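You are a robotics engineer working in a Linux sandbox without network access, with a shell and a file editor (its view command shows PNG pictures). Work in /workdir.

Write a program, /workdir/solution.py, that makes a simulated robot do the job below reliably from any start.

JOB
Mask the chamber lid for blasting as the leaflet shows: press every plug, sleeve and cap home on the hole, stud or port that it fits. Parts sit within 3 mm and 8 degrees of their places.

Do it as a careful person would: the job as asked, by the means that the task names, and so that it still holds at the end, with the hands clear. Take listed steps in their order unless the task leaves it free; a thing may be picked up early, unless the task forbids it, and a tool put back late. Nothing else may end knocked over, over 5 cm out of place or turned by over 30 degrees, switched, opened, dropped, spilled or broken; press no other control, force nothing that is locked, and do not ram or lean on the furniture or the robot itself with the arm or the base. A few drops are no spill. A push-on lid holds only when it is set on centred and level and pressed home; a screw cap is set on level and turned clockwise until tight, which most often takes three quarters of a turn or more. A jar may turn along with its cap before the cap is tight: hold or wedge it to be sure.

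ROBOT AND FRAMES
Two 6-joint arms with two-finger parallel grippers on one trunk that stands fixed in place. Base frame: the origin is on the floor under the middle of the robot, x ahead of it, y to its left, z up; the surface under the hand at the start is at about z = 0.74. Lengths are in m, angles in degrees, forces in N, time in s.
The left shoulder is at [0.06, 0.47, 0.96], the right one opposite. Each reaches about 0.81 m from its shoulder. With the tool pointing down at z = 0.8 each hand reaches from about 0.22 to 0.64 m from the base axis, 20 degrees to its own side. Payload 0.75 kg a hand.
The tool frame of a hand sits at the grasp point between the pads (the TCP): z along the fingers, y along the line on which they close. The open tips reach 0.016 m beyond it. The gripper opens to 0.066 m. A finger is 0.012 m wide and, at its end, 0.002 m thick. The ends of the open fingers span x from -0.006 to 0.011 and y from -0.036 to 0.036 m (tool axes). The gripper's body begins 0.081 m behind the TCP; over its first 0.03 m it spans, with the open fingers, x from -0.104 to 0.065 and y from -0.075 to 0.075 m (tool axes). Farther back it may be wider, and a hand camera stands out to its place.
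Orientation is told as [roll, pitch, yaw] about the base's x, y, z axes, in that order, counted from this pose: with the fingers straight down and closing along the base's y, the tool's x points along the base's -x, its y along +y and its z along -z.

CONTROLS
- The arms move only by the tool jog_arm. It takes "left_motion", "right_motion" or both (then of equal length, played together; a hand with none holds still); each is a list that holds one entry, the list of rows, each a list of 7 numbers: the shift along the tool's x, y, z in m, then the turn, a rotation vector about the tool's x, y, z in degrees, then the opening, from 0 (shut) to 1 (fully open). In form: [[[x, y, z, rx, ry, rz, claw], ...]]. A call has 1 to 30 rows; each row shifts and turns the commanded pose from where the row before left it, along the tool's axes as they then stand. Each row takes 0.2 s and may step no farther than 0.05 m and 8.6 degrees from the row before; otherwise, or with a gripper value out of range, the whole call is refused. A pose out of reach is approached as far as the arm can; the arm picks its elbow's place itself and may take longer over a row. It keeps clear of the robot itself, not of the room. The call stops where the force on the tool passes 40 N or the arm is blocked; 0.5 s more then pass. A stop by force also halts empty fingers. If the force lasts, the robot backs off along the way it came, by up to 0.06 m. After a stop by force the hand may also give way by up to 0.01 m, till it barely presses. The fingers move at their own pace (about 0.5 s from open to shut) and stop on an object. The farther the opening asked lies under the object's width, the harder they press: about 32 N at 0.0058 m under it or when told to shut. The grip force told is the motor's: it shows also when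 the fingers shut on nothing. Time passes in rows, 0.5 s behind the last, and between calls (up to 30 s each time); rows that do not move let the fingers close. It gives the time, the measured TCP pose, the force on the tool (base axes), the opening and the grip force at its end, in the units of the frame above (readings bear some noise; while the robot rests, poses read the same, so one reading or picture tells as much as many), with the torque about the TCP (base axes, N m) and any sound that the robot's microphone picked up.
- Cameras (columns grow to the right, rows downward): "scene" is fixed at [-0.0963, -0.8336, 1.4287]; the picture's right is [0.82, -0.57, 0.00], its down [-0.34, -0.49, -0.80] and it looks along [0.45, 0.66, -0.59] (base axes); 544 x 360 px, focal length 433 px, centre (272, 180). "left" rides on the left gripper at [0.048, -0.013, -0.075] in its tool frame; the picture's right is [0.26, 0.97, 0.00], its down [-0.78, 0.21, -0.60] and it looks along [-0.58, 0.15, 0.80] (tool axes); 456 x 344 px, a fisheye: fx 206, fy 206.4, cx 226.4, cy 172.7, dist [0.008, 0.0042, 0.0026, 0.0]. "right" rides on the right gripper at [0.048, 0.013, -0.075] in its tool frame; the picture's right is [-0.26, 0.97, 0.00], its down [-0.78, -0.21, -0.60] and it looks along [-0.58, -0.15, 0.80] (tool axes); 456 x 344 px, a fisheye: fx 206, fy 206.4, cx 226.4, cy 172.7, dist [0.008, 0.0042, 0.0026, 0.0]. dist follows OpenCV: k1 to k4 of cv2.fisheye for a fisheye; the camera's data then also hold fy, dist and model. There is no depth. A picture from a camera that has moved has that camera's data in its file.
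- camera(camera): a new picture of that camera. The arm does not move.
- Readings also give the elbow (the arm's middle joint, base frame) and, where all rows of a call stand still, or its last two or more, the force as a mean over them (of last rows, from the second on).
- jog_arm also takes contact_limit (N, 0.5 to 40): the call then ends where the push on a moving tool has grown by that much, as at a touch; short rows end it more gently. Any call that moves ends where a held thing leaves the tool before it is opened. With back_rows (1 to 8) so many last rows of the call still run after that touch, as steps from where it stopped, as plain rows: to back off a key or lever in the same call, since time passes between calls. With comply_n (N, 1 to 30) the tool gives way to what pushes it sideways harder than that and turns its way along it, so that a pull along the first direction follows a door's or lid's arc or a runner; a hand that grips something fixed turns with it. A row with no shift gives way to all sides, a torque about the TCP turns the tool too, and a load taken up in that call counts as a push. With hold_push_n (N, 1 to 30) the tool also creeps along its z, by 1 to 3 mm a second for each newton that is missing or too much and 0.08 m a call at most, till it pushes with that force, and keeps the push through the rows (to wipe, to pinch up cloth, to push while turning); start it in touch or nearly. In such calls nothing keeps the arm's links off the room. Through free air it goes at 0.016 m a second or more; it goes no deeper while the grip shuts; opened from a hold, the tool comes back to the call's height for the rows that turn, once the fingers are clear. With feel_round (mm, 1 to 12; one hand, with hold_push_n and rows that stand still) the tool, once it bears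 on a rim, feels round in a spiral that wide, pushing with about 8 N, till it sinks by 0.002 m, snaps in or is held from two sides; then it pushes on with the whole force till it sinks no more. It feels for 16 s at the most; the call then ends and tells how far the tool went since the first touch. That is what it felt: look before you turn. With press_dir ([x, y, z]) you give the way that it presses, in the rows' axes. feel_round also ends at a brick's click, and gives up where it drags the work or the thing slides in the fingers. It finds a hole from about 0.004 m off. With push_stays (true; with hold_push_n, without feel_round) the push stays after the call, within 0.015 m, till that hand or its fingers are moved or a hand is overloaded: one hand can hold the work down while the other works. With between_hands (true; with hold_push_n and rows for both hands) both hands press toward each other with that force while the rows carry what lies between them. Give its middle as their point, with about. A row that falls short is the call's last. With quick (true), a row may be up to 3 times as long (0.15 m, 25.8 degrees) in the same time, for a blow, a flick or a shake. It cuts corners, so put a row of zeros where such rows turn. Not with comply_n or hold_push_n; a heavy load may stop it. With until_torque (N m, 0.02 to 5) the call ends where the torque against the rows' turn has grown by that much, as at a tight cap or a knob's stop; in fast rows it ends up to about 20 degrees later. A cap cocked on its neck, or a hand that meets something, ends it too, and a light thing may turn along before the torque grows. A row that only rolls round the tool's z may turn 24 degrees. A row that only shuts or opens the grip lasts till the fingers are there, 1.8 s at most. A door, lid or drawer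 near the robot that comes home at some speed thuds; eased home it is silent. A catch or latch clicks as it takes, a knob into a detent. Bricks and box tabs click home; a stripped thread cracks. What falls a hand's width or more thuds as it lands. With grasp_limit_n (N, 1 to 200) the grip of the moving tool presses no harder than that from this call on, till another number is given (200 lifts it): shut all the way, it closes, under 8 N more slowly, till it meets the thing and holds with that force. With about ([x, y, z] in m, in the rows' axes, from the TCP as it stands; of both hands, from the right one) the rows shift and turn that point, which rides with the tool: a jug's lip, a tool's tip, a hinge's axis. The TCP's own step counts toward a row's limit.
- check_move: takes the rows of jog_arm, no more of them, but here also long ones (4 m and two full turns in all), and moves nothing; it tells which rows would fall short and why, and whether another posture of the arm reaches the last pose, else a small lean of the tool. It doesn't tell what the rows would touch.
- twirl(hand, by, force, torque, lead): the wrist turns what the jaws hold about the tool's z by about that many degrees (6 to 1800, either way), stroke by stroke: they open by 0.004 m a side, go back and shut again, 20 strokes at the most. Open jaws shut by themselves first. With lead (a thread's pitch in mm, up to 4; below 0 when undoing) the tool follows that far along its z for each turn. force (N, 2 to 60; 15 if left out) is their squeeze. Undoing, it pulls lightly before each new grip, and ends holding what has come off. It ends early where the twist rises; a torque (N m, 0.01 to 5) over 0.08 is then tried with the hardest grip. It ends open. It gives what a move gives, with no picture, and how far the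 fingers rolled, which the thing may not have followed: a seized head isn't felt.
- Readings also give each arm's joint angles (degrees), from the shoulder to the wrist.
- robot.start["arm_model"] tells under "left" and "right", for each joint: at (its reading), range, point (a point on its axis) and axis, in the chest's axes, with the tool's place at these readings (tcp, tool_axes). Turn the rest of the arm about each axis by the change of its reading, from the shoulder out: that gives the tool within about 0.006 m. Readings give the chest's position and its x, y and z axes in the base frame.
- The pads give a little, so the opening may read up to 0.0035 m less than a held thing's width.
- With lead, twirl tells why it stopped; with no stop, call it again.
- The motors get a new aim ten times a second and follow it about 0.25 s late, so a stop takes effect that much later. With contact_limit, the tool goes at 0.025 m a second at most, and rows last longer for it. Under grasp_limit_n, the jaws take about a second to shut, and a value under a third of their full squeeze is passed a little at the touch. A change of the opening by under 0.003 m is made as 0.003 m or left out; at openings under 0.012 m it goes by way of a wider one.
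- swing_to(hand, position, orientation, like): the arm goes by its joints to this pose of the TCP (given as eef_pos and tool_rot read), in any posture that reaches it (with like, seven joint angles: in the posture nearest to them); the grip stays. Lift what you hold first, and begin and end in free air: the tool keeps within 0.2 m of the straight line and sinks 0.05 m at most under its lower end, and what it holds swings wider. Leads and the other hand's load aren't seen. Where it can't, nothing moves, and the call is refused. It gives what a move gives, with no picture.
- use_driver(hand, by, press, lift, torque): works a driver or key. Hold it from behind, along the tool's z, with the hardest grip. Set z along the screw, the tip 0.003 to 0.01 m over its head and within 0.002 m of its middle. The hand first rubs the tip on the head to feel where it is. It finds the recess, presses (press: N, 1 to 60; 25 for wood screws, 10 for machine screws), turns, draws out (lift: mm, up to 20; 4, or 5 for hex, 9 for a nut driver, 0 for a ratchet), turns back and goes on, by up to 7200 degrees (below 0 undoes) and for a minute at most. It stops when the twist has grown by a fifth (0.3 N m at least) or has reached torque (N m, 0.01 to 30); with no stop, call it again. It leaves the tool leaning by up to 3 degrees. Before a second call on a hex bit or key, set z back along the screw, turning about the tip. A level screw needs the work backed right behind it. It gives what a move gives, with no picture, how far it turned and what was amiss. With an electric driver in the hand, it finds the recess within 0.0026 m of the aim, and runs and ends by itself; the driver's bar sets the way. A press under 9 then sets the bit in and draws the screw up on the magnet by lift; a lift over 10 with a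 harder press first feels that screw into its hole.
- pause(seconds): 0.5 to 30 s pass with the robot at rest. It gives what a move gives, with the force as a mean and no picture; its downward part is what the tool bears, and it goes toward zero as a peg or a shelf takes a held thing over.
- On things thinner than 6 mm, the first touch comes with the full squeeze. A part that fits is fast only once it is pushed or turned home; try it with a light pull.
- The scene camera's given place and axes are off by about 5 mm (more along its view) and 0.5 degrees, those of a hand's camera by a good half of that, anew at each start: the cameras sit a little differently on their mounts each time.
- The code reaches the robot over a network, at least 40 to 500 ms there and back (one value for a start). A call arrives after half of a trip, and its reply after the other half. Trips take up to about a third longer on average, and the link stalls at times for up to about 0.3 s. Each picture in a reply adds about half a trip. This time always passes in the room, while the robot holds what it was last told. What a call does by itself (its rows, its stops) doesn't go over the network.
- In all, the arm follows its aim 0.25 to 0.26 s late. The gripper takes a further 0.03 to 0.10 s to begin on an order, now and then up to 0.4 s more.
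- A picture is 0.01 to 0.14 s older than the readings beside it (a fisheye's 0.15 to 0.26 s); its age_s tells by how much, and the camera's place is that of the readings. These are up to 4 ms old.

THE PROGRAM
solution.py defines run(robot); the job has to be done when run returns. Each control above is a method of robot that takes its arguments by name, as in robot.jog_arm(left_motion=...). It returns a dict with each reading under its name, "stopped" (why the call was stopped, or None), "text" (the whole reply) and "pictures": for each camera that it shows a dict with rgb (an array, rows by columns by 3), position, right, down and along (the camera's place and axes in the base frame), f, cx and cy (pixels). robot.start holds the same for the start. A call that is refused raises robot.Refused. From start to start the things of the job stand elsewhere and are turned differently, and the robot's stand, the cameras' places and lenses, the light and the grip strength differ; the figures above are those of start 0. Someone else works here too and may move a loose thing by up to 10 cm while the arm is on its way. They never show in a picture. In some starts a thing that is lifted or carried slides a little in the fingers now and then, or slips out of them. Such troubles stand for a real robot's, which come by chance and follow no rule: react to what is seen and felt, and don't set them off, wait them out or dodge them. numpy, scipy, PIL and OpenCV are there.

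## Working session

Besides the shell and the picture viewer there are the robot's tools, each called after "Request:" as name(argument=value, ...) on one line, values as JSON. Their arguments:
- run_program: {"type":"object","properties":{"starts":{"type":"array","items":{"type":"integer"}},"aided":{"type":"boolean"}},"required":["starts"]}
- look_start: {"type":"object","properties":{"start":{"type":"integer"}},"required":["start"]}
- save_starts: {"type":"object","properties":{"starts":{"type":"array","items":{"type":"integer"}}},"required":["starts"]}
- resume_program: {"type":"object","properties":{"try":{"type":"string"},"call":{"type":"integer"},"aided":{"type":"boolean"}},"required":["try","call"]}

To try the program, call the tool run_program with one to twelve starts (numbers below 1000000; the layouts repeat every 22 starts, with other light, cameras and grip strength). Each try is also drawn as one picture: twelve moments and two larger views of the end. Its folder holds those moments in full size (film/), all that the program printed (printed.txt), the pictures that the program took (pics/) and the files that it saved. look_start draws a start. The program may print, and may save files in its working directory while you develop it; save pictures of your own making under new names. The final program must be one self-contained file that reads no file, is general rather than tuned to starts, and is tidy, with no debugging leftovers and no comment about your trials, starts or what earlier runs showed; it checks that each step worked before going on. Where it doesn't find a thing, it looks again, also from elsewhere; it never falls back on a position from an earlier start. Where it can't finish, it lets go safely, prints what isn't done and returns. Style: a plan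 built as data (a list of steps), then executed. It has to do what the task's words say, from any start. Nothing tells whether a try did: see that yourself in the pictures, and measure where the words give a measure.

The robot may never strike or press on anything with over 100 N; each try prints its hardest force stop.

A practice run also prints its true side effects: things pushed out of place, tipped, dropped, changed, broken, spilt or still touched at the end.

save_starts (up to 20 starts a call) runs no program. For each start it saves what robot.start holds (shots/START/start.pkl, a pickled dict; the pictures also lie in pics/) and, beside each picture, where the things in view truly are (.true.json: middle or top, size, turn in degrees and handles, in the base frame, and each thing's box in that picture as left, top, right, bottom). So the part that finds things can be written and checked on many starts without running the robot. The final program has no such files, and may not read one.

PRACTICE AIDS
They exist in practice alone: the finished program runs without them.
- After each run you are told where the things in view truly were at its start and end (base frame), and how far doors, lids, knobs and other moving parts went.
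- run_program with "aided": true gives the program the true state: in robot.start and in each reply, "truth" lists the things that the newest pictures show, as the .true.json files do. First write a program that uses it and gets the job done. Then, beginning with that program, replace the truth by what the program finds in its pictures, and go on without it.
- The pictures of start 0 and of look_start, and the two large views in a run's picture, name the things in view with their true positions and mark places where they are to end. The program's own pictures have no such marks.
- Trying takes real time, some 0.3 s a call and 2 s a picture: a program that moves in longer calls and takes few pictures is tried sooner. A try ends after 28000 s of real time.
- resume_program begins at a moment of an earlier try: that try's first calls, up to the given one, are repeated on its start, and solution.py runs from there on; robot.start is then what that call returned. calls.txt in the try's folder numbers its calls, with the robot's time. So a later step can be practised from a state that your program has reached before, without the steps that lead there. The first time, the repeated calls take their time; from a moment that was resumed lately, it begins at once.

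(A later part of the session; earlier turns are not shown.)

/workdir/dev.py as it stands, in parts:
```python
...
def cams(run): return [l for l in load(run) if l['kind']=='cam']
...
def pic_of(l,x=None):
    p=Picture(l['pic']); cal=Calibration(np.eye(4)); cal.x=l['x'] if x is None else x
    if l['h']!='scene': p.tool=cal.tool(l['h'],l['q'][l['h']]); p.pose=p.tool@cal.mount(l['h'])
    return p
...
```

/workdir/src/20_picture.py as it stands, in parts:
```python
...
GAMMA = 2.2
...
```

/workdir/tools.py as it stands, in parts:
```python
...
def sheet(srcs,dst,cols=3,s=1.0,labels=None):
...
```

```bash
cd /workdir; cat src/10_geometry.py src/20_picture.py
```

```text
"""Masks the chamber lid: plugs, sleeves and caps are found, turned upright and pressed home."""
import itertools
from dataclasses import dataclass, field

import cv2
import numpy as np
from scipy.spatial.transform import Rotation

MM = 0.001
DEG = np.pi / 180
EX, EY, EZ = np.eye(3)


# ---------------------------------------------------------------- rigid geometry

def unit(v):
    v = np.asarray(v, float)
    return v / (np.linalg.norm(v, axis=-1, keepdims=True) + 1e-12)


def rot(vector):
    """Rotation matrix of a rotation vector."""
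    return cv2.Rodrigues(np.asarray(vector, float))[0]


def rotvec(matrix):
    return Rotation.from_matrix(matrix).as_rotvec()


def frame(rotation=None, position=None):
    T = np.eye(4)
    if rotation is not None:
        T[:3, :3] = rotation
    if position is not None:
        T[:3, 3] = position
    return T


def inverse(T):
    return frame(T[:3, :3].T, -T[:3, :3].T @ T[:3, 3])


def apply(T, points):
    return np.asarray(points, float) @ T[:3, :3].T + T[:3, 3]


def shifted(T, offset):
    return frame(T[:3, :3], T[:3, 3] + offset)


def twist(x):
    """Frame of six numbers: a rotation vector and a shift."""
    return frame(rot(x[:3]), x[3:6])


def untwist(T):
    return np.r_[rotvec(T[:3, :3]), T[:3, 3]]


def angle_between(a, b):
    return float(np.arccos(np.clip(unit(a) @ unit(b), -1, 1)))


def turn_onto(a, b):
    """The least rotation that takes direction a to direction b."""
    return rot(unit(np.cross(a, b)) * angle_between(a, b))


def heading(angle):
    return np.array([np.cos(angle), np.sin(angle), 0.0])


def blend(A, B, share):
    """The frame that lies this share of the way from A to B."""
    turn = rot(share * rotvec(A[:3, :3].T @ B[:3, :3]))
    return frame(A[:3, :3] @ turn, A[:3, 3] + share * (B[:3, 3] - A[:3, 3]))


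def circle(radius, count, z=0.0):
    a = np.arange(count) * 2 * np.pi / count
    return np.stack([radius * np.cos(a), radius * np.sin(a), np.full(count, z)], 1)


# ---------------------------------------------------------------- arm kinematics
# Joints: waist, shoulder, elbow, forearm roll, wrist pitch, wrist roll, all in the right arm's sense.

TOOL_DOWN = np.diag([-1.0, 1.0, -1.0])
SHOULDER = {"left": np.array([0.06, 0.47, 0.96]), "right": np.array([0.06, -0.47, 0.96])}
JOINT_SENSE = {"left": np.array([-1, 1, 1, -1, 1, -1]), "right": np.ones(6)}
JOINT_AXIS = (2, 1, 1, 2, 1, 2)
UPPER_ARM, FOREARM, HAND_LENGTH = np.array([0.05955, 0.0, 0.3]), 0.3, 0.1998
LINKS = (np.zeros(3), UPPER_ARM, np.zeros(3), FOREARM * EZ, np.zeros(3), HAND_LENGTH * EZ)


def chain(side, q):
    """The tool's frame, and each joint's axis and a point on it."""
    R, p = np.eye(3), SHOULDER[side]
    axes, points = [], []
    for angle, axis, link in zip(q, JOINT_AXIS, LINKS):
        axes.append(R[:, axis])
        points.append(p)
        R = R @ rot(angle * np.eye(3)[axis])
        p = p + R @ link
    return frame(R, p), np.array(axes), np.array(points)


def forward(side, q):
    return chain(side, q)[0]


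def jacobian(side, q):
    """Rows: the TCP's shift, then the tool's turn, for each joint's turn."""
    T, axes, points = chain(side, q)
    return np.vstack([np.cross(axes, T[:3, 3] - points).T, axes.T])


def joints_for(side, T):
    """Elbow-up joint angles for a tool frame, or None where it is out of reach."""
    wrist = T[:3, 3] - HAND_LENGTH * T[:3, 2] - SHOULDER[side]
    upper, crank = np.linalg.norm(UPPER_ARM), np.arctan2(UPPER_ARM[0], UPPER_ARM[2])
    cosine = (wrist @ wrist - upper ** 2 - FOREARM ** 2) / (2 * upper * FOREARM)
    if abs(cosine) >= 1:
        return None
    bend = np.arccos(cosine)
    waist = np.arctan2(wrist[1], wrist[0])
    lift = np.arctan2(np.hypot(wrist[0], wrist[1]), wrist[2])
    lift -= np.arctan2(FOREARM * np.sin(bend), upper + FOREARM * cosine)
    M = (rot(waist * EZ) @ rot((lift + bend) * EY)).T @ T[:3, :3]
    return np.array([waist, lift - crank, bend + crank, np.arctan2(M[1, 2], M[0, 2]),
                     np.arccos(np.clip(M[2, 2], -1, 1)), np.arctan2(M[2, 1], -M[2, 0])])


def gravity_torque(side, q):
    """Roughly what each joint carries of the arm's own weight (N m)."""
    T, axes, points = chain(side, q)
    masses = ((0.4 * points[1] + 0.6 * points[2], 0.8, 2), ((points[2] + points[4]) / 2, 0.7, 3),
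              (T[:3, 3] - 0.11 * T[:3, 2], 0.9, 6))
    torque = np.zeros(6)
    for centre, mass, carriers in masses:
        moments = np.cross(centre - points[:carriers], -9.8 * mass * EZ)
        torque[:carriers] += (axes[:carriers] * moments).sum(1)
    return torque


# ---------------------------------------------------------------- pictures

CAMERA_MOUNT = {
    "left": frame(Rotation.from_matrix([[0.2556, -0.7757, -0.5771], [0.9668, 0.2049, 0.1528],
                                        [0.0, -0.597, 0.8023]]).as_matrix(), [0.048, -0.0125, -0.075]),
    "right": frame(Rotation.from_matrix([[-0.2556, -0.7757, -0.5771], [0.9668, -0.2049, -0.1528],
                                         [0.0, -0.597, 0.8023]]).as_matrix(), [0.048, 0.0125, -0.075]),
}
FISHEYE_RIM = 222
GAMMA = 2.2


class Picture:
    """A picture with its lens; `pose` is the camera's frame in the base frame as best known."""

    def __init__(self, data):
        self.rgb = np.ascontiguousarray(data["rgb"])
        axes = np.array([data["right"], data["down"], data["along"]]).T
        self.pose = frame(Rotation.from_matrix(axes).as_matrix(), data["position"])
        self.focal = np.array([data["f"], data.get("fy", data["f"])])
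        self.centre = np.array([data["cx"], data["cy"]]) - 0.5
        self.dist = data["dist"] if data.get("model") == "fisheye" else None
        self.smooth = cv2.GaussianBlur(self.rgb.astype(np.float32), (0, 0), 0.6)
        self.light = (self.rgb.astype(np.float32) / 255) ** GAMMA
        self.scores = {}
        self.hidden = np.zeros(self.rgb.shape[:2], np.uint8)
        if self.dist is not None:
            rows, columns = np.indices(self.hidden.shape)
            self.hidden[np.hypot(columns - self.centre[0], rows - self.centre[1]) > FISHEYE_RIM] = 1

    def _stretch(self, angle):
        k, square = self.dist, angle * angle
        return 1 + square * (k[0] + square * (k[1] + square * (k[2] + square * k[3])))

    def pixel(self, points):
        """Pixels of points in the camera's frame."""
        if self.dist is None:
            return points[..., :2] / np.maximum(points[..., 2:], 1e-6) * self.focal + self.centre
        radius = np.hypot(points[..., 0], points[..., 1]) + 1e-12
        angle = np.arctan2(radius, points[..., 2])
        return points[..., :2] * (angle * self._stretch(angle) / radius)[..., None] * self.focal + self.centre

    def project(self, points):
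        """Pixels of points in the base frame."""
        return self.pixel(apply(inverse(self.pose), points))

    def ray(self, pixels):
        """Directions, in the base frame, in which these pixels look."""
        flat = (np.asarray(pixels, float) - self.centre) / self.focal
        radius = np.linalg.norm(flat, axis=-1, keepdims=True) + 1e-12
        angle = np.arctan(radius)
        if self.dist is not None:
            for _ in range(8):
                angle = radius / self._stretch(angle)
        return np.concatenate([flat * np.sin(angle) / radius, np.cos(angle)], -1) @ self.pose[:3, :3].T

    def on_level(self, pixels, z):
        """Where these pixels' rays meet the height z."""
        rays = self.ray(pixels)
        return self.pose[:3, 3] + rays * (z - self.pose[2, 3]) / np.minimum(rays[..., 2:], -1e-3)

    def shows(self, pixels):
        """Whether these pixels lie in the picture and clear of the hand."""
        height, width = self.hidden.shape
        u, v = np.round(np.clip(pixels, -1, 9999)).astype(int).T
        inside = (u >= 3) & (u < width - 3) & (v >= 3) & (v < height - 3)
        return inside & (self.hidden[np.clip(v, 0, height - 1), np.clip(u, 0, width - 1)] == 0)

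    def sample(self, image, pixels):
        pixels = pixels.astype(np.float32)
        return cv2.remap(image, pixels[..., 0], pixels[..., 1], cv2.INTER_LINEAR)

    def score(self, colour):
        if colour not in self.scores:
            self.scores[colour] = colour_score(self.smooth, colour).astype(np.float32)
        return self.scores[colour]

    def hide_dark(self):
        """Marks the black hand and arms as hidden."""
        dark = cv2.morphologyEx((self.smooth.max(2) < 48).astype(np.uint8), cv2.MORPH_OPEN, np.ones((3, 3)))
        _, labels, stats, _ = cv2.connectedComponentsWithStats(dark)
        self.hidden |= cv2.dilate(dark & (stats[labels, cv2.CC_STAT_AREA] > 1500), np.ones((7, 7)))


def find_edges(picture, image, pixels, normals, reach, least):
    """Looks along each normal for the steepest fall of `image`; gives the offsets and which are sound."""
    steps = np.arange(-reach - 1.5, reach + 1.51, 0.5)
    line = (pixels[:, None] + steps[None, :, None] * normals[:, None]).astype(np.float32)
    profile = cv2.remap(image, line[..., 0], line[..., 1], cv2.INTER_CUBIC)
    fall, steps = profile[:, :-4] - profile[:, 4:], steps[2:-2]
    best = 1 + (fall * np.exp(-0.5 * (steps / reach) ** 2))[:, 1:-1].argmax(1)
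    before, peak, after = (fall[np.arange(len(best)), best + k] for k in (-1, 0, 1))
    offsets = steps[best] + 0.5 * np.clip(0.5 * (before - after) / np.minimum(before - 2 * peak + after, -1e-6), -1, 1)
    sound = (peak > least) & (peak >= before) & (peak >= after)
    return offsets, sound & picture.shows(pixels + offsets[:, None] * normals)


def edge_slopes(picture, T, points, normals):
    """How far each point's pixel moves along its normal for a small twist of the frame T (in the camera's)."""
    base = picture.pixel(apply(T, points))
    return np.stack([((picture.pixel(apply(T @ twist(1e-5 * e), points)) - base) * normals).sum(1) / 1e-5
                     for e in np.eye(6)], 1)
```

```bash
cd /workdir; cat src/30_lid.py src/35_parts.py
```

```text
# ---------------------------------------------------------------- the lid
# The lid's frame: origin in the middle of its top, x away from the robot, y along its length, z up.

BENCH_Z = 0.74
LID_HEIGHT = 0.036
LID_HALF, LID_CORNER = np.array([0.07, 0.12]), 0.015
PORT_SLANT = 28 * DEG
EDGE_NOISE, EDGE_BLOOM = 0.5, 0.35


@dataclass(eq=False)
class Seat:
    """A hole, stud or port; `pose` is its mouth in the lid's frame, z outward."""
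    kind: str
    pose: np.ndarray
    rings: tuple = ()
    filled: bool = False


def lid_seats():
    seats = [Seat("small plug", frame(None, [x, y, 0]), ((3.55 * MM, -1),))
             for x in (0.054, -0.054) for y in (0.104, -0.104)]
    seats += [Seat("large plug", frame(None, [-0.048, y, 0]), ((5.9 * MM, -1),)) for y in (0, 0.052, -0.052)]
    seats += [Seat("wide cap", frame(None, [0.038, y, 0.0305]), ((12 * MM, -1), (20 * MM, 1)))
              for y in (0.036, -0.036)]
    seats += [Seat("narrow cap", frame(rot(-s * PORT_SLANT * EX), [0.006, s * 0.111, 0.0356]),
                   ((8 * MM, -1), (15 * MM, 1))) for s in (1, -1)]
    return seats


def lid_edges(seats):
    """Points on the lid's visible edges, with the way from bright to dark and the face's normal."""
    points, outward = [], []
    inner = LID_HALF - LID_CORNER
    for s in (1, -1):
        points += [[s * LID_HALF[0], y, 0] for y in np.linspace(-inner[1], inner[1], 36)]
        points += [[x, s * LID_HALF[1], 0] for x in np.linspace(-inner[0], inner[0], 20)]
        outward += [s * EX] * 36 + [s * EY] * 20
    for way in circle(1, 24):
        if abs(way[:2]).min() > 0.1:
            points.append(np.r_[np.sign(way[:2]) * inner, 0] + LID_CORNER * way)
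            outward.append(way)
    faces = [EZ] * len(points)
    for seat in seats:
        for radius, sense in () if seat.filled else seat.rings:
            ways = circle(1, 10 if radius < 0.007 else 16) @ seat.pose[:3, :3].T
            points += list(seat.pose[:3, 3] + radius * ways)
            outward += list(sense * ways)
            faces += [seat.pose[:3, 2]] * len(ways)
    return np.array(points), np.array(outward), np.array(faces)


def paleness(picture):
    """Near 1 on white and grey, near -1 on the blue mat, 0 on the rest."""
    rgb = picture.smooth
    top, bottom = rgb.max(2), rgb.min(2)
    blue = np.clip(((rgb[..., 2] - rgb[..., 0]) / (rgb[..., 2] + 10) - 0.12) / 0.15, 0, 1)
    lit = (1 - np.clip((75 - top) / 25, 0, 1) * (1 - blue)) * (top > 35) * (picture.hidden == 0)
    grey = np.clip((bottom / (top + 1) - 0.55) / 0.15, 0, 1)
    return (lit * ((1 - blue) * grey - blue)).astype(np.float32)


def spot_lid(pictures, middle, half, turn=0.0, turns=24 * DEG, cell=0.004):
    """Searches the bench for a pale plate of the lid's size; gives its frame and a score of up to 2."""
    z = BENCH_Z + LID_HEIGHT
    axes = [m + np.arange(-h - 0.16, h + 0.16, cell) for m, h in zip(middle, half)]
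    grid = np.stack([*np.meshgrid(*axes, indexing="ij"), np.full((len(axes[0]), len(axes[1])), z)], -1)
    view = sum(p.sample(paleness(p), p.project(grid)) for p in pictures) / len(pictures)
    allowed = (abs(grid[..., :2] - middle[:2]) <= half).all(-1)
    span = np.arange(-int(0.17 / cell), int(0.17 / cell) + 1) * cell
    patch = np.stack(np.meshgrid(span, span, indexing="ij"), -1)
    found = []
    for angle in turn + np.arange(-turns, turns + 1e-6, 2 * DEG):
        gap = (abs(patch @ rot(angle * EZ)[:2, :2]) - LID_HALF).max(-1)
        plate, border = gap < 0, (gap > 0.004) & (gap < 0.028)
        kernel = (plate / plate.sum() - border / border.sum()).astype(np.float32)
        score = cv2.filter2D(view, -1, kernel, borderType=cv2.BORDER_CONSTANT) * allowed
        at = np.unravel_index(score.argmax(), score.shape)
        found.append((frame(rot(angle * EZ), grid[at]), float(score[at])))
    return max(found, key=lambda item: item[1])


def fit_lid(picture, seats, guess, spread, reaches):
    """Fits the lid's edges in a picture, starting from `guess`, the lid's frame in the camera's.

    `spread` is the guess's covariance. Gives the frame, the information that the picture holds on it,
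    and the share of the visible edge points that agree.
    """
    points, outward, faces = lid_edges(seats)
    white = picture.smooth.min(2)
    prior = np.zeros((7, 7))
    prior[:6, :6], prior[6, 6] = np.linalg.inv(spread), 1 / 0.15 ** 2
    T, bloom = guess, EDGE_BLOOM
    for reach in reaches:
        pixels = picture.pixel(apply(T, points))
        along = picture.pixel(apply(T, points + 1e-4 * np.cross(faces, outward))) - pixels
        normals = unit(along[:, ::-1] * [-1, 1])
        facing = (unit(inverse(T)[:3, 3] - points) * faces).sum(1) > 0.12
        visible = facing & picture.shows(pixels)
        if reach > 6:
            visible &= (abs(points[:, :2]) > LID_HALF - LID_CORNER / 2).any(1) & (points[:, 2] == 0)
        offsets, sound = find_edges(picture, white, pixels, normals, reach, 18)
        use = sound & visible
        J = np.c_[edge_slopes(picture, T, points[use], normals[use]), np.ones(use.sum())]
        drift, step = np.r_[untwist(inverse(guess) @ T), bloom - EDGE_BLOOM], np.zeros(7)
        for scale in (reach, reach / 2, reach / 4, reach / 5, reach / 5):
            miss = offsets[use] - bloom - J @ step
            weights = 1 / (1 + (miss / max(scale, 0.4)) ** 2) ** 2 / max(EDGE_NOISE, reach / 3) ** 2
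            information = J.T @ (J * weights[:, None])
            step = np.linalg.solve(information + prior, J.T @ (weights * (offsets[use] - bloom)) - prior @ drift)
        T, bloom = T @ twist(step), bloom + step[6]
    information[6, 6] += prior[6, 6]
    information = information[:6, :6] - np.outer(information[:6, 6], information[6, :6]) / information[6, 6]
    return T, information, (abs(miss) < 0.8).sum() / max(visible.sum(), 60)


class Calibration:
    """The lid's place, and each arm's joint offsets and camera mount, fitted to the views of the lid."""

    ARM_SPREAD = np.r_[np.array([2.5, 1.5, 1.5, 5, 2, 2]) * DEG, [0.3 * DEG] * 3, [2.5 * MM] * 3]
    FLOOR = np.diag(np.r_[[0.08 * DEG] * 3, [0.25 * MM] * 3] ** 2)
    SLOT = {"left": 4, "right": 16}

    def __init__(self, lid):
        self.start = np.r_[rotvec(lid[:3, :3])[2], lid[:3, 3], np.zeros(24)]
        self.prior = np.diag(np.r_[5 * DEG, 0.02, 0.02, 0.004, self.ARM_SPREAD, self.ARM_SPREAD] ** -2.0)
        self.x = self.start.copy()
        self.covariance = np.linalg.inv(self.prior)
        self.views = []

    def lid(self, x=None):
        x = self.x if x is None else x
        return frame(rot(x[0] * EZ), x[1:4])

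    def offsets(self, side, x=None):
        return (self.x if x is None else x)[self.SLOT[side]:][:6]

    def mount(self, side, x=None):
        return CAMERA_MOUNT[side] @ twist((self.x if x is None else x)[self.SLOT[side] + 6:])

    def tool(self, side, q, x=None):
        """The tool's true frame at these joint readings."""
        return forward(side, q + self.offsets(side, x))

    def _lid_in_camera(self, side, q, x):
        return inverse(self.tool(side, q, x) @ self.mount(side, x)) @ self.lid(x)

    def _linearised(self, side, q):
        T = self._lid_in_camera(side, q, self.x)
        back, J = inverse(T), np.zeros((6, len(self.x)))
        for k in (*range(4), *range(self.SLOT[side], self.SLOT[side] + 12)):
            D = back @ self._lid_in_camera(side, q, self.x + 1e-6 * np.eye(len(self.x))[k])
            J[:, k] = np.array([D[2, 1], D[0, 2], D[1, 0], *D[:3, 3]]) / 1e-6
        return T, J

    def expect(self, side, q):
        """The lid's frame in the camera's at these joint readings, and its covariance."""
        T, J = self._linearised(side, q)
        return T, J @ self.covariance @ J.T + self.FLOOR

    def add(self, side, q, T, information):
        weight = np.linalg.inv(np.linalg.inv(information + np.eye(6)) + self.FLOOR)
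        self.views.append((side, q, T, weight))
        for _ in range(2):
            H, g = self.prior.copy(), self.prior @ (self.start - self.x)
            for side, q, T, weight in self.views:
                expected, J = self._linearised(side, q)
                miss = untwist(inverse(expected) @ T)
                weight = weight / (1 + (miss @ weight @ miss / 40) * (len(self.views) > 4))
                H += J.T @ weight @ J
                g += J.T @ weight @ miss
            self.covariance = np.linalg.inv(H)
            self.x = self.x + self.covariance @ g


# ---------------------------------------------------------------- the parts
# A part's frame: z up as it sits on the lid, origin where the mouth of its seat then lies.

def turned(*rings):
    """Corner points of a convex body of revolution, given as (height, radius) in mm."""
    return np.vstack([circle(radius * MM, 40, z * MM) for z, radius in rings])


def boxed(*layers):
    """Corner points of a convex stack of rectangles, given as (height, half x, half y) in mm."""
    return np.array([[sx * x, sy * y, z] for z, x, y in layers for sx in (1, -1) for sy in (1, -1)]) * MM


def hull_edges(flat):
    """Indices of a convex hull's corners in their order, and the outward normals of the edges from them."""
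    order = cv2.convexHull(flat.astype(np.float32), returnPoints=False).ravel()
    along = np.roll(flat[order], -1, 0) - flat[order]
    return order, unit(along[:, ::-1] * [1, -1])


def outline(pieces, T, spacing=1.0 * MM):
    """Points of the silhouette of convex pieces whose frame in the camera's is T, and the way out at each."""
    aimed = frame(turn_onto(T[:3, 3], EZ)) @ T

    def flatten(points):
        seen = apply(aimed, points)
        return seen[:, :2] / seen[:, 2:] * aimed[2, 3]

    hulls = [(piece, flat, *hull_edges(flat)) for piece, flat in ((p, flatten(p)) for p in pieces)]
    points, ways = [], []
    for piece, flat, order, normals in hulls:
        loop = np.r_[order, order[0]]
        length = np.r_[0, np.cumsum(np.linalg.norm(np.diff(flat[loop], axis=0), axis=1))]
        at = np.arange(spacing / 2, length[-1], spacing)
        own = np.stack([np.interp(at, length, piece[loop, k]) for k in range(3)], 1)
        edge, before, after = (np.searchsorted(length, (at + d) % length[-1]) - 1 for d in (0, -spacing, spacing))
        keep = (normals[before] * normals[after]).sum(1) > 0.5
        probe = flatten(own) + 0.5 * spacing * normals[edge]
        for other, other_flat, other_order, other_normals in hulls:
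            if other is not piece:
                depth = ((probe[:, None] - other_flat[other_order]) * other_normals).sum(2).max(1)
                keep &= depth > 0.3 * spacing
        points.append(own[keep])
        ways.append(np.c_[normals[edge], np.zeros(len(at))][keep] @ aimed[:3, :3])
    return np.vstack(points), np.vstack(ways)


def colour_score(rgb, colour):
    """From 0 to 1: how much these pixels have the colour of that kind of part."""
    r, g, b = np.moveaxis(rgb, -1, 0)
    top = rgb.max(-1) + 12

    def ramp(value, low, high):
        return np.clip((value - low) / (high - low), 0, 1)

    if colour == "green":
        return ramp((g - np.maximum(r, b)) / top, 0.04, 0.3)
    if colour == "blue":
        return ramp((b - g) / top, 0.27, 0.47)
    if colour == "white":
        return ramp(rgb.min(-1) / top, 0.55, 0.75) * ramp(top, 70, 110)
    warm, hue = ramp((r - b) / top, 0.1, 0.5), (g - b) / np.maximum(r - b, 10)
    low, high = {"red": (-1, 0.14), "orange": (0.14, 0.66), "yellow": (0.66, 2)}[colour]
    return warm * ramp(hue, low - 0.04, low + 0.04) * ramp(-hue, -high - 0.04, -high + 0.04)


def part_edges(picture, colour, pixels, normals, reach):
    """Offsets along the normals at which the part's colour gives way to another, and which are sound."""
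    offsets, sound = find_edges(picture, 100 * picture.score(colour), pixels, normals, reach, 25)
    steps = np.arange(-2.5, 2.51, 0.25)
    line = pixels[:, None] + (offsets[:, None] + steps)[..., None] * normals[:, None]
    profile = picture.sample(picture.light, line)
    inner, outer = profile[:, :2].mean(1), profile[:, -2:].mean(1)
    contrast = inner - outer
    share = ((profile - outer[:, None]) * contrast[:, None]).sum(2) / ((contrast ** 2).sum(1)[:, None] + 1e-9)
    crossing = steps[0] + 0.25 * (np.clip(2 * share - 0.5, 0, 1).sum(1) - 0.5)
    sound &= picture.sample(picture.smooth, line[:, -2:]).max(2).mean(1) > 26
    return offsets + crossing, sound & (abs(crossing) < 1.2)
```

```bash
cd /workdir; cat src/40_arm.py exbase.py dev.py tools.py ex3.py t2.py
```

```text
# ---------------------------------------------------------------- moving an arm

FULL_OPENING = 0.066
JOINT_STIFFNESS = np.array([43.0, 365.0, 345.0, 60.0, 170.0, 20.0])
JOINT_FRICTION = np.array([0.31, 0.14, 0.2, 0.1, 0.1, 0.3]) * DEG
LOAD_FRICTION = np.array([0.0, 0.51, 0.42, 0.2, 0.5, 0.0])
JOINT_LOW = np.array([-170, -98, 26, -165, 14, -168]) * DEG
JOINT_HIGH = np.array([170, 67, 165, 165, 121, 168]) * DEG


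class Arm:
    """One arm. Its joints lag behind their aims by sag and friction, which every move allows for."""

    def __init__(self, robot, side, calibration):
        self.robot, self.side, self.calibration = robot, side, calibration
        self.claw = 1.0
        self.learned = np.zeros((2, 6))
        self.note(robot.start)
        self.aim = self.q - self.lag(self.q, np.zeros(6))

    def note(self, reply):
        side = self.side
        turn = Rotation.from_euler("xyz", reply[f"{side}_tool_rot"], degrees=True).as_matrix()
        read = frame(turn @ TOOL_DOWN, reply[f"{side}_eef_pos"])
        q = np.array(reply[f"{side}_joint angles"])[[0, 1, 3, 4, 5, 6]] * DEG * JOINT_SENSE[side]
        T = forward(side, q)
        miss = np.r_[read[:3, 3] - T[:3, 3], rotvec(read[:3, :3] @ T[:3, :3].T)]
        spread = np.r_[[0.12 * MM] * 3, [0.05 * DEG] * 3]
        J = jacobian(side, q) / spread[:, None]
        self.q = q + np.linalg.solve(J.T @ J + np.eye(6) / (0.04 * DEG) ** 2, J.T @ (miss / spread))
        self.opening = reply[f"{side}_opening"]
        self.reply = reply

    @property
    def pose(self):
        return self.calibration.tool(self.side, self.q)

    def joints(self, T):
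        """The joint readings at which the tool truly has this frame, or None."""
        q = joints_for(self.side, T)
        if q is None:
            return None
        q = q - self.calibration.offsets(self.side)
        return q if (q > JOINT_LOW).all() and (q < JOINT_HIGH).all() else None

    def lag(self, q, ways):
        """Readings minus aims for joints that slide these ways (-1, 0 or 1)."""
        sag = gravity_torque(self.side, q) / JOINT_STIFFNESS
        learned = np.where(ways > 0, self.learned[1], np.where(ways < 0, self.learned[0], self.learned.mean(0)))
        return sag - ways * (JOINT_FRICTION + LOAD_FRICTION * abs(sag)) + learned

    def play(self, aims, still=0, **options):
        """Leads the aim through these joint angles in rows that the robot accepts."""
        rows, T = [], forward(self.side, self.aim)
        for aim in aims:
            count = 1
            while True:
                frames = [T] + [forward(self.side, self.aim + (aim - self.aim) * (k + 1) / count) for k in range(count)]
                steps = np.array([untwist(inverse(A) @ B) for A, B in zip(frames, frames[1:])])
                size = max(np.linalg.norm(steps[:, 3:], axis=1).max() / 0.045,
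                           np.linalg.norm(steps[:, :3], axis=1).max() / (8.2 * DEG),
                           abs(aim - self.aim).max() / count / (12 * DEG))
                if size <= 1:
                    break
                count = int(count * size) + 1
            rows += [[*step[3:], *(step[:3] / DEG), self.claw] for step in steps]
            self.aim, T = aim.copy(), frames[-1]
        rows += [[0] * 6 + [self.claw]] * still
        for first in range(0, len(rows), 30):
            part = [[float(value) for value in row] for row in rows[first:first + 30]]
            self.note(self.robot.jog_arm(**{f"{self.side}_motion": [part]}, **options))
            if self.reply["stopped"]:
                return False
        return True

    def reset_aim(self):
        """Gives the robot an absolute aim at the present place, so that the aim is known exactly."""
        aim = self.q - self.lag(self.q, np.zeros(6))
        T = forward(self.side, aim)
        like = np.insert(aim * JOINT_SENSE[self.side] / DEG, 2, 0.0)
        angles = Rotation.from_matrix(T[:3, :3] @ TOOL_DOWN).as_euler("xyz", degrees=True)
        self.note(self.robot.swing_to(hand=self.side, position=T[:3, 3].tolist(), orientation=angles.tolist(),
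                                      like=like.tolist()))
        self.aim = aim

    def travel(self, path, still=1):
        """Moves through these joint readings."""
        aims, before = [], self.q
        for q in path:
            aims.append(q - self.lag(q, np.clip((q - before) / DEG, -1, 1)))
            before = q
        return self.play(aims, still)

    def look(self):
        picture = Picture(self.robot.camera(camera=self.side)["pictures"][self.side])
        picture.pose = self.pose @ self.calibration.mount(self.side)
        picture.hide_dark()
        return picture

import pickle, time, traceback
class Rec:
    def __init__(s,robot):
        s.robot=robot; s.start=robot.start; s.Refused=robot.Refused; s.log=[]; s.last=robot.start; s.arms={}; s.tag=''; s.truth=robot.start.get('truth')
    def __getattr__(s,name):
        def call(**k):
            r=getattr(s.robot,name)(**k)
            if name=='camera':
                c=k['camera']; s.truth=r.get('truth')
                s.log.append(dict(kind='cam',h=c,tag=s.tag,pic=r['pictures'][c],truth=r.get('truth'),r={a:b for a,b in s.last.items() if a not in('pictures','truth','text','arm_model')},q={h:a.q.copy() for h,a in s.arms.items()},x=next(iter(s.arms.values())).calibration.x.copy() if s.arms else None))
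            else:
                s.last=r; h=k.get('hand') or ('left' if 'left_motion' in k else 'right')
                s.log.append(dict(kind=name,h=h,tag=s.tag,k=k,aim=s.arms[h].aim.copy() if s.arms else None,r={a:b for a,b in r.items() if a not in('pictures','truth')}))
                if r['stopped']: print('STOPPED',s.tag,r['stopped'])
            return r
        return call
    def save(s): pickle.dump(s.log,open('log.pkl','wb'))
def tool(z,xhint,p):
    z=unit(z); x=unit(xhint-z*(xhint@z)); return frame(np.array([x,np.cross(z,x),z]).T,p)
def leaned(p,lean,az,roll):
    """tool z leans toward azimuth az; roll 0: camera on the low side"""
    return frame(rot(az*EZ)@rot(-lean*EY)@TOOL_DOWN@rot(roll*EZ),p)
def lid_look(arm,cal,seats):
    p=arm.look(); T,S=cal.expect(arm.side,arm.q); sd=np.sqrt(np.trace(S[3:,3:])+.01*np.trace(S[:3,:3])); T0=T
    if sd>.012:
        W,sc=spot_lid([p],cal.lid()[:3,3],np.array([.06,.06]),cal.x[0],10*DEG,.003); T=inverse(p.pose)@W; re=[14,10,7,5,3,2]
    else: re=[10,7,5,3,2] if sd>.002 else [5,3,2]
    T,I,sh=fit_lid(p,seats,T,S*4,re)
    if sh>.45: cal.add(arm.side,arm.q,T,I)
    e=untwist(inverse(T0)@T)
    if sh<.5: print("poor lid view",arm.side,sh)
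def setup(rb,n=7,sides=('left','right')):
    pics=[Picture(d) for d in rb.start['pictures'].values()]
    W,sc=spot_lid(pics,np.array([.5,0,0]),np.array([.25,.5])); cal=Calibration(W); seats=lid_seats()
    A={h:Arm(rb,h,cal) for h in ('left','right')}; rb.arms=A
    park={h:np.array([0,-20,110,0,90,0])*DEG for h in A}
    for h in A: A[h].reset_aim(); A[h].travel([park[h]])
    for h in sides:
        a=A[h]; cnt=0
        for dx,dy,dz,lean,daz,roll in [(-.05,0,.17,10,0,0),(-.04,0,.13,25,20,-40),(-.03,.03,.11,20,-35,60),(-.06,0,.10,35,0,0),(-.03,-.03,.11,0,0,-70),(-.03,0,.10,25,45,30),(-.03,0,.11,25,-50,-20),(-.04,0,.11,-5,0,80)][:n]:
            p=cal.lid()[:3,3]+[dx,dy,dz]; d=p-SHOULDER[h]; az=np.arctan2(d[1],d[0])
            for back in np.arange(0,.3,.01):
                q=a.joints(leaned(p-back*heading(az),lean*DEG+back*2,az+daz*DEG,roll*DEG))
                if q is not None and q[2]>35*DEG: break
            else: continue
            a.travel([q],2); lid_look(a,cal,seats)
        a.travel([park[h]])
        print(h,(cal.offsets(h)/DEG).round(2),(cal.x[cal.SLOT[h]+6:][:6]*[57,57,57,1e3,1e3,1e3]).round(2))
    print('lid',cal.x[:4].round(4))
    return A,cal,seats,park
def run(robot):
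    rb=Rec(robot); np.set_printoptions(linewidth=200,suppress=True)
    try: main(rb)
    finally: rb.save()
def line(a,q1,still=2):
    q0=a.q; p0,p1=a.pose[:3,3],a.calibration.tool(a.side,q1)[:3,3]; n=int(max(abs(q1-q0).max()/(8*DEG),np.linalg.norm(p1-p0)/.04))+1; path=[]
    for k in range(1,n):
        q=q0+(q1-q0)*k/n; T=a.calibration.tool(a.side,q); T[:3,3]=p0+(p1-p0)*k/n; q2=a.joints(T); path.append(q2 if q2 is not None and abs(q2-q).max()<.7 else q)
    ok=a.travel(path+[q1],still)
    if not ok: a.aim=a.q.copy()
    return ok
import glob,pickle,sys,json,time
for _f in sorted(glob.glob('/workdir/src/*.py')): exec(compile(open(_f).read(),_f,'exec'))
from tools import *
np.set_printoptions(linewidth=200,suppress=True)
def load(run): return pickle.load(open(run+'/log.pkl','rb'))
def cams(run): return [l for l in load(run) if l['kind']=='cam']
def tread(h,r): return frame(Rotation.from_euler('xyz',r[h+'_tool_rot'],degrees=True).as_matrix()@TOOL_DOWN,r[h+'_eef_pos'])
def dots(p,uv,s=2,im=None,col=(0,0,255),r=1):
    if im is None: im=cv2.resize(p.rgb[...,::-1],None,fx=s,fy=s,interpolation=cv2.INTER_CUBIC)
    for u in uv:
        if abs(u).max()<2000: cv2.circle(im,(int((u[0]*s+(s-1)/2)*16),int((u[1]*s+(s-1)/2)*16)),int(16*r),col,-1,cv2.LINE_AA,4)
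    return im
def pic_of(l,x=None):
    p=Picture(l['pic']); cal=Calibration(np.eye(4)); cal.x=l['x'] if x is None else x
    if l['h']!='scene': p.tool=cal.tool(l['h'],l['q'][l['h']]); p.pose=p.tool@cal.mount(l['h'])
    return p
def crop(p,P,half=45,s=4,uv=None):
    u=p.project(np.array(P)[None])[0]; M=np.array([[s,0,s*(half-u[0])],[0,s,s*(half-u[1])]],float)
    im=cv2.warpAffine(p.rgb[...,::-1],M,(2*half*s,2*half*s),flags=cv2.INTER_CUBIC)
    for k,W in enumerate(uv or []):
        for w in W: cv2.circle(im,tuple(int(v*16) for v in M@[w[0],w[1],1]),16,[(0,0,255),(0,255,255),(255,0,255)][k],-1,cv2.LINE_AA,4)
    return im
import cv2, numpy as np, sys
def up(src, dst, box=None, s=3):
    im=cv2.imread(src)
    if box: im=im[box[1]:box[3], box[0]:box[2]]
    cv2.imwrite(dst, cv2.resize(im,None,fx=s,fy=s,interpolation=cv2.INTER_CUBIC))
def sheet(srcs,dst,cols=3,s=1.0,labels=None):
    ims=[cv2.imread(x) if isinstance(x,str) else x for x in srcs]
    ims=[cv2.resize(i,None,fx=s,fy=s,interpolation=cv2.INTER_CUBIC if s>1 else cv2.INTER_AREA) if s!=1 else i.copy() for i in ims]
    h=max(i.shape[0] for i in ims); w=max(i.shape[1] for i in ims)
    rows=(len(ims)+cols-1)//cols
    out=np.zeros((rows*h,cols*w,3),np.uint8)
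    for k,i in enumerate(ims):
        if labels: cv2.putText(i,str(labels[k]),(3,14),0,0.5,(0,255,255),1)
        r,c=divmod(k,cols); out[r*h:r*h+i.shape[0],c*w:c*w+i.shape[1]]=i
    cv2.imwrite(dst,out)
def main(rb):
    A,cal,seats,park=setup(rb,8)
    for h,name,xy in [('left','green',(.272,.107)),('left','sleeve',(.274,.296)),('right','blue',(.345,-.132)),('right','slot',(.27,-.325)),('right','yellow',(.286,-.077)),('left','red',(.319,.039))]:
        a=A[h]; rb.tag=name; p=np.r_[xy,.74]; d=p-SHOULDER[h]; az=np.arctan2(d[1],d[0])
        line(a,a.joints(leaned(p+[0,0,.15],0,az,0)))
        V=[(0,0,r) for r in (-160,-110,-55,0,55,110,160)]+[(32,s,0) for s in (-75,0,75)]
        if name in('red','yellow'): V=V[3:4]+V[-3:]
        for lean,daz,roll in V:
            T=leaned(p+[0,0,.045],lean*DEG,az+daz*DEG,roll*DEG); T=shifted(T,-.012*T[:3,0]*[1,1,0])
            if name in('red','blue','yellow'): T=shifted(T,[0,0,.012])
            q=a.joints(T)
            if q is None: continue
            line(a,q); a.look()
        line(a,a.joints(leaned(p+[0,0,.15],0,az,0))); a.travel([park[h]])
    rb.tag='hand'
    R,Lf=A['right'],A['left']
    p=np.array([.41,.10,.90]); d=p-SHOULDER['right']; az=np.arctan2(d[1],d[0])
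    line(R,R.joints(leaned(p,55*DEG,az,0)))
    for k,(pp,ln,rl) in enumerate([((.345,.07,1.14),0,0),((.27,.16,1.10),22,0)]):
        pp=np.array(pp); d=pp-SHOULDER['left']; Lf.travel([Lf.joints(leaned(pp,ln*DEG,np.arctan2(d[1],d[0]),rl*DEG))],2)
        for roll in range(-160,161,20):
            q=R.joints(leaned(p,55*DEG,az,0)); q[5]=roll*DEG*(1-2*k)
            R.claw=1.0 if k==0 else .25
            R.travel([q],2); Lf.look()
    Lf.travel([park['left']]); R.travel([park['right']])
    rb.tag='fingers'
    for h in A:
        a=A[h]; p=np.array([.33,.3*(1 if h=='left' else -1),.86]); line(a,a.joints(leaned(p,0,0,0)))
        for c in (1,.75,.5,.3,.15,0):
            a.claw=c; a.play([],4); a.look()
import dev
from dev import *
from scipy.optimize import least_squares
L=cams('runs/009_start14')
def plug(m): return [turned((-m[0],m[1]),(-m[2],m[3]),(0,m[3])),turned((0,m[4]),(m[5],m[4])),turned((m[5],m[6]),(m[7]-.7,m[6]),(m[7],m[6]-.7))]
S=dict(green=('green',(.272,.107,.747),plug,[10,2,5,3,7.5,2.5,6,20],95.5),blue=('blue',(.345,-.132,.749),plug,[10,3.7,5,5,9.5,2.5,8,20],95.5),
 sleeve=('white',(.274,.296,.747),lambda m:[turned((0,m[0]),(m[1]-.7,m[0]),(m[1],m[0]-.7))],[7,26],90),
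 slot=('orange',(.27,-.325,.749),lambda m:[boxed((-m[0],m[1],m[2]),(-m[3],m[4],m[5]),(0,m[4],m[5])),boxed((0,m[6],m[7]),(m[8],m[6],m[7])),boxed((m[8],m[9],m[10]),(m[11],m[9],m[10]))],[10,4.5,16.5,6,6,18,10,22,2.5,4,13,16],106),
 yellow=('yellow',(.286,-.077,.747),lambda m:[turned((0,m[0]),(m[1]-1,m[0]),(m[1],m[0]-1))],[18.5,14],0),red=('red',(.319,.039,.747),lambda m:[turned((0,m[0]),(m[1]-1,m[0]),(m[1],m[0]-1))],[23.5,14],0))
def meas(p,pieces,W,col,reach):
    T=inverse(p.pose)@W; P,N=outline(pieces,T); uv=p.pixel(apply(T,P)); n=unit(p.pixel(apply(T,P+1e-4*N))-uv)
    o,ok=part_edges(p,col,uv,n,reach); return P,uv,n,o,ok
ims=[]
for gam in (2.2,1.0):
  dev.GAMMA=gam
  for name,(col,c,mk,m,tilt) in S.items():
    V=[pic_of(l,L[-1]['x']) for l in L if l['tag']==name]; m=np.array(m,float); best=None
    for p in V:
        if name=='sleeve': p.hide_dark()
    allp=np.vstack(mk(m)); mid=(allp.max(0)+allp.min(0))/2
    for yaw in range(0,360,10):
        R=rot(yaw*DEG*EZ)@rot(tilt*DEG*EY); W=frame(R,c-R@mid); sc=0
        for p in V[:5]:
            P,uv,n,o,ok=meas(p,mk(m),W,col,4); sc+=ok.mean()
        if best is None or sc>best[0]: best=(sc,W)
    W=best[1]; D=np.zeros((len(V),3))
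    for reach in (8,6,4,3,2,2,2,2):
        H=np.zeros((6+len(m)+3*len(V),)*2); g=np.zeros(len(H)); R=[]
        for i,p in enumerate(V):
            Wi=shifted(W,D[i]); P,uv,n,o,ok=meas(p,mk(m),Wi,col,reach); T=inverse(p.pose)@Wi
            J=np.zeros((ok.sum(),len(H))); J[:,:6]=edge_slopes(p,T,P[ok],n[ok]); J[:,6+len(m)+3*i:][:,:3]=J[:,3:6]@W[:3,:3].T
            from scipy.spatial import cKDTree
            for k in range(len(m)):
                m2=m.copy(); m2[k]+=.2; P2,N2=outline(mk(m2),T,.0002); u2=p.pixel(apply(T,P2)); j=cKDTree(u2).query(uv[ok])[1]; J[:,6+k]=((u2[j]-uv[ok])*n[ok]).sum(1)/.2
            w=1/(1+(o[ok]/(reach/4))**2)/.3**2; H+=J.T@(J*w[:,None]); g+=J.T@(w*o[ok]); R.append(o[ok])
        pr=np.r_[[1/.3**2]*3,[1/.005**2]*3,[1/.3**2 if reach<5 else 1e4]*len(m),[1/.0003**2]*(3*len(V))]; g[6+len(m):]-=D.ravel()/.0003**2
        x=np.linalg.solve(H+np.diag(pr),g); W=W@twist(x[:6]); m+=x[6:6+len(m)]; D+=x[6+len(m):].reshape(-1,3)
    low=apply(W,np.vstack(mk(m)))[:,2].min(); allp=np.vstack(mk(m)); mid=(allp.max(0)+allp.min(0))/2
    print(gam,name,m.round(2),'tilt',round(angle_between(W[:3,2],EZ)/DEG,1),'low',round(low,4),'mid',apply(W,mid).round(4),'res',np.median(abs(np.concatenate(R))).round(2),'D',(D.std(0)/MM).round(2))
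    if gam==2.2:
        for i in (1,len(V)-1):
            P,uv,n,o,ok=meas(V[i],mk(m),shifted(W,D[i]),col,2); ims.append(crop(V[i],c,50,3,[uv,(uv+o[:,None]*n)[ok]]))
sheet(ims,'tmp/a.png',4)
```

View /workdir/start0/pics/000_scene.png

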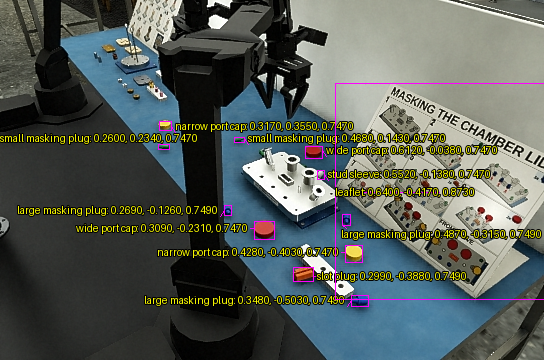

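```bash
cd /workdir; ls runs/009_start14 runs/009_start14/pics | head -30; ls shots/0 shots/0/pics; cat shots/0/pics/*scene*.true.json | head -c 1500
```

```text
runs/009_start14:
calls.txt
film
film.png
log.pkl
pics
printed.txt
solution.py

runs/009_start14/pics:
000_left.json
000_left.png
000_right.json
000_right.png
000_scene.json
000_scene.png
008_left.json
008_left.png
010_left.json
010_left.png
013_left.json
013_left.png
015_left.json
015_left.png
018_left.json
018_left.png
021_left.json
021_left.png
023_left.json
023_left.png
shots/0:
pics
start.pkl

shots/0/pics:
000_left.json
000_left.png
000_left.true.json
000_right.json
000_right.png
000_right.true.json
000_scene.json
000_scene.png
000_scene.true.json
{"time_s": 0.0, "things": [{"name": "small masking plug", "centre": [0.26, 0.234, 0.747], "size": [0.015, 0.015, 0.03], "yaw": -28.0, "tilt": 96, "foot_top_z": [0.738, 0.756], "box": [158, 144, 169, 149]}, {"name": "small masking plug", "centre": [0.484, 0.042, 0.747], "size": [0.015, 0.015, 0.03], "yaw": -162.0, "tilt": 95, "foot_top_z": [0.737, 0.757]}, {"name": "small masking plug", "centre": [0.468, 0.143, 0.747], "size": [0.015, 0.015, 0.03], "yaw": 161.0, "tilt": 96, "foot_top_z": [0.738, 0.756], "box": [234, 137, 244, 142]}, {"name": "large masking plug", "centre": [0.269, -0.126, 0.749], "size": [0.019, 0.019, 0.03], "yaw": 148.0, "tilt": 95, "foot_top_z": [0.737, 0.762], "box": [224, 205, 231, 215]}, {"name": "large masking plug", "centre": [0.348, -0.503, 0.749], "size": [0.019, 0.019, 0.03], "yaw": -94.0, "tilt": 95, "foot_top_z": [0.737, 0.762], "box": [351, 295, 368, 306]}, {"name": "large masking plug", "centre": [0.487, -0.315, 0.749], "size": [0.019, 0.019, 0.03], "yaw": 50.0, "tilt": 96, "foot_top_z": [0.738, 0.76], "box": [342, 214, 350, 225]},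 {"name": "stud sleeve", "centre": [0.552, -0.138, 0.747], "size": [0.014, 0.014, 0.026], "yaw": 26.0, "tilt": 90, "foot_top_z": [0.74, 0.754], "box": [317, 170, 324, 179]}, {"name": "stud sleeve", "centre": [0.329, 0.235, 0.747], "size": [0.014, 0.014, 0.026], "yaw": -11.0, "tilt": 90, "foot_top_z": [0.74, 0.754]}, {"name": "slot plug", "centre": [0.299, -0.388, 0.749], "size": [0.044, 0.02, 0.026], "yaw": 166.0, "til
```

```bash
cd /workdir; sed -i 's/^GAMMA = 2.2\n//' src/20_picture.py
python - <<'E'
import re
s=open('src/20_picture.py').read()
s=s.replace("GAMMA = 2.2\n","").replace("        self.light = (self.rgb.astype(np.float32) / 255) ** GAMMA\n","        self.sharp = self.rgb.astype(np.float32)\n")
open('src/20_picture.py','w').write(s)
s=open('src/35_parts.py').read()
s=s.replace("picture.light","picture.sharp")
open('src/35_parts.py','w').write(s)
E
cat > t3.py <<'E'
from dev import *
L=cams('runs/009_start14')
V=[pic_of(l,L[-1]['x']) for l in L[:16]]
sheet([p.rgb[...,::-1] for p in V[:12]],'tmp/a.png',4,1)
print([ (l['tag'],l['h']) for l in L][:20])
E
python t3.py
```

```text
[('', 'left'), ('', 'left'), ('', 'left'), ('', 'left'), ('', 'left'), ('', 'left'), ('', 'left'), ('', 'left'), ('', 'right'), ('', 'right'), ('', 'right'), ('', 'right'), ('', 'right'), ('', 'right'), ('', 'right'), ('', 'right'), ('green', 'left'), ('green', 'left'), ('green', 'left'), ('green', 'left')]
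```

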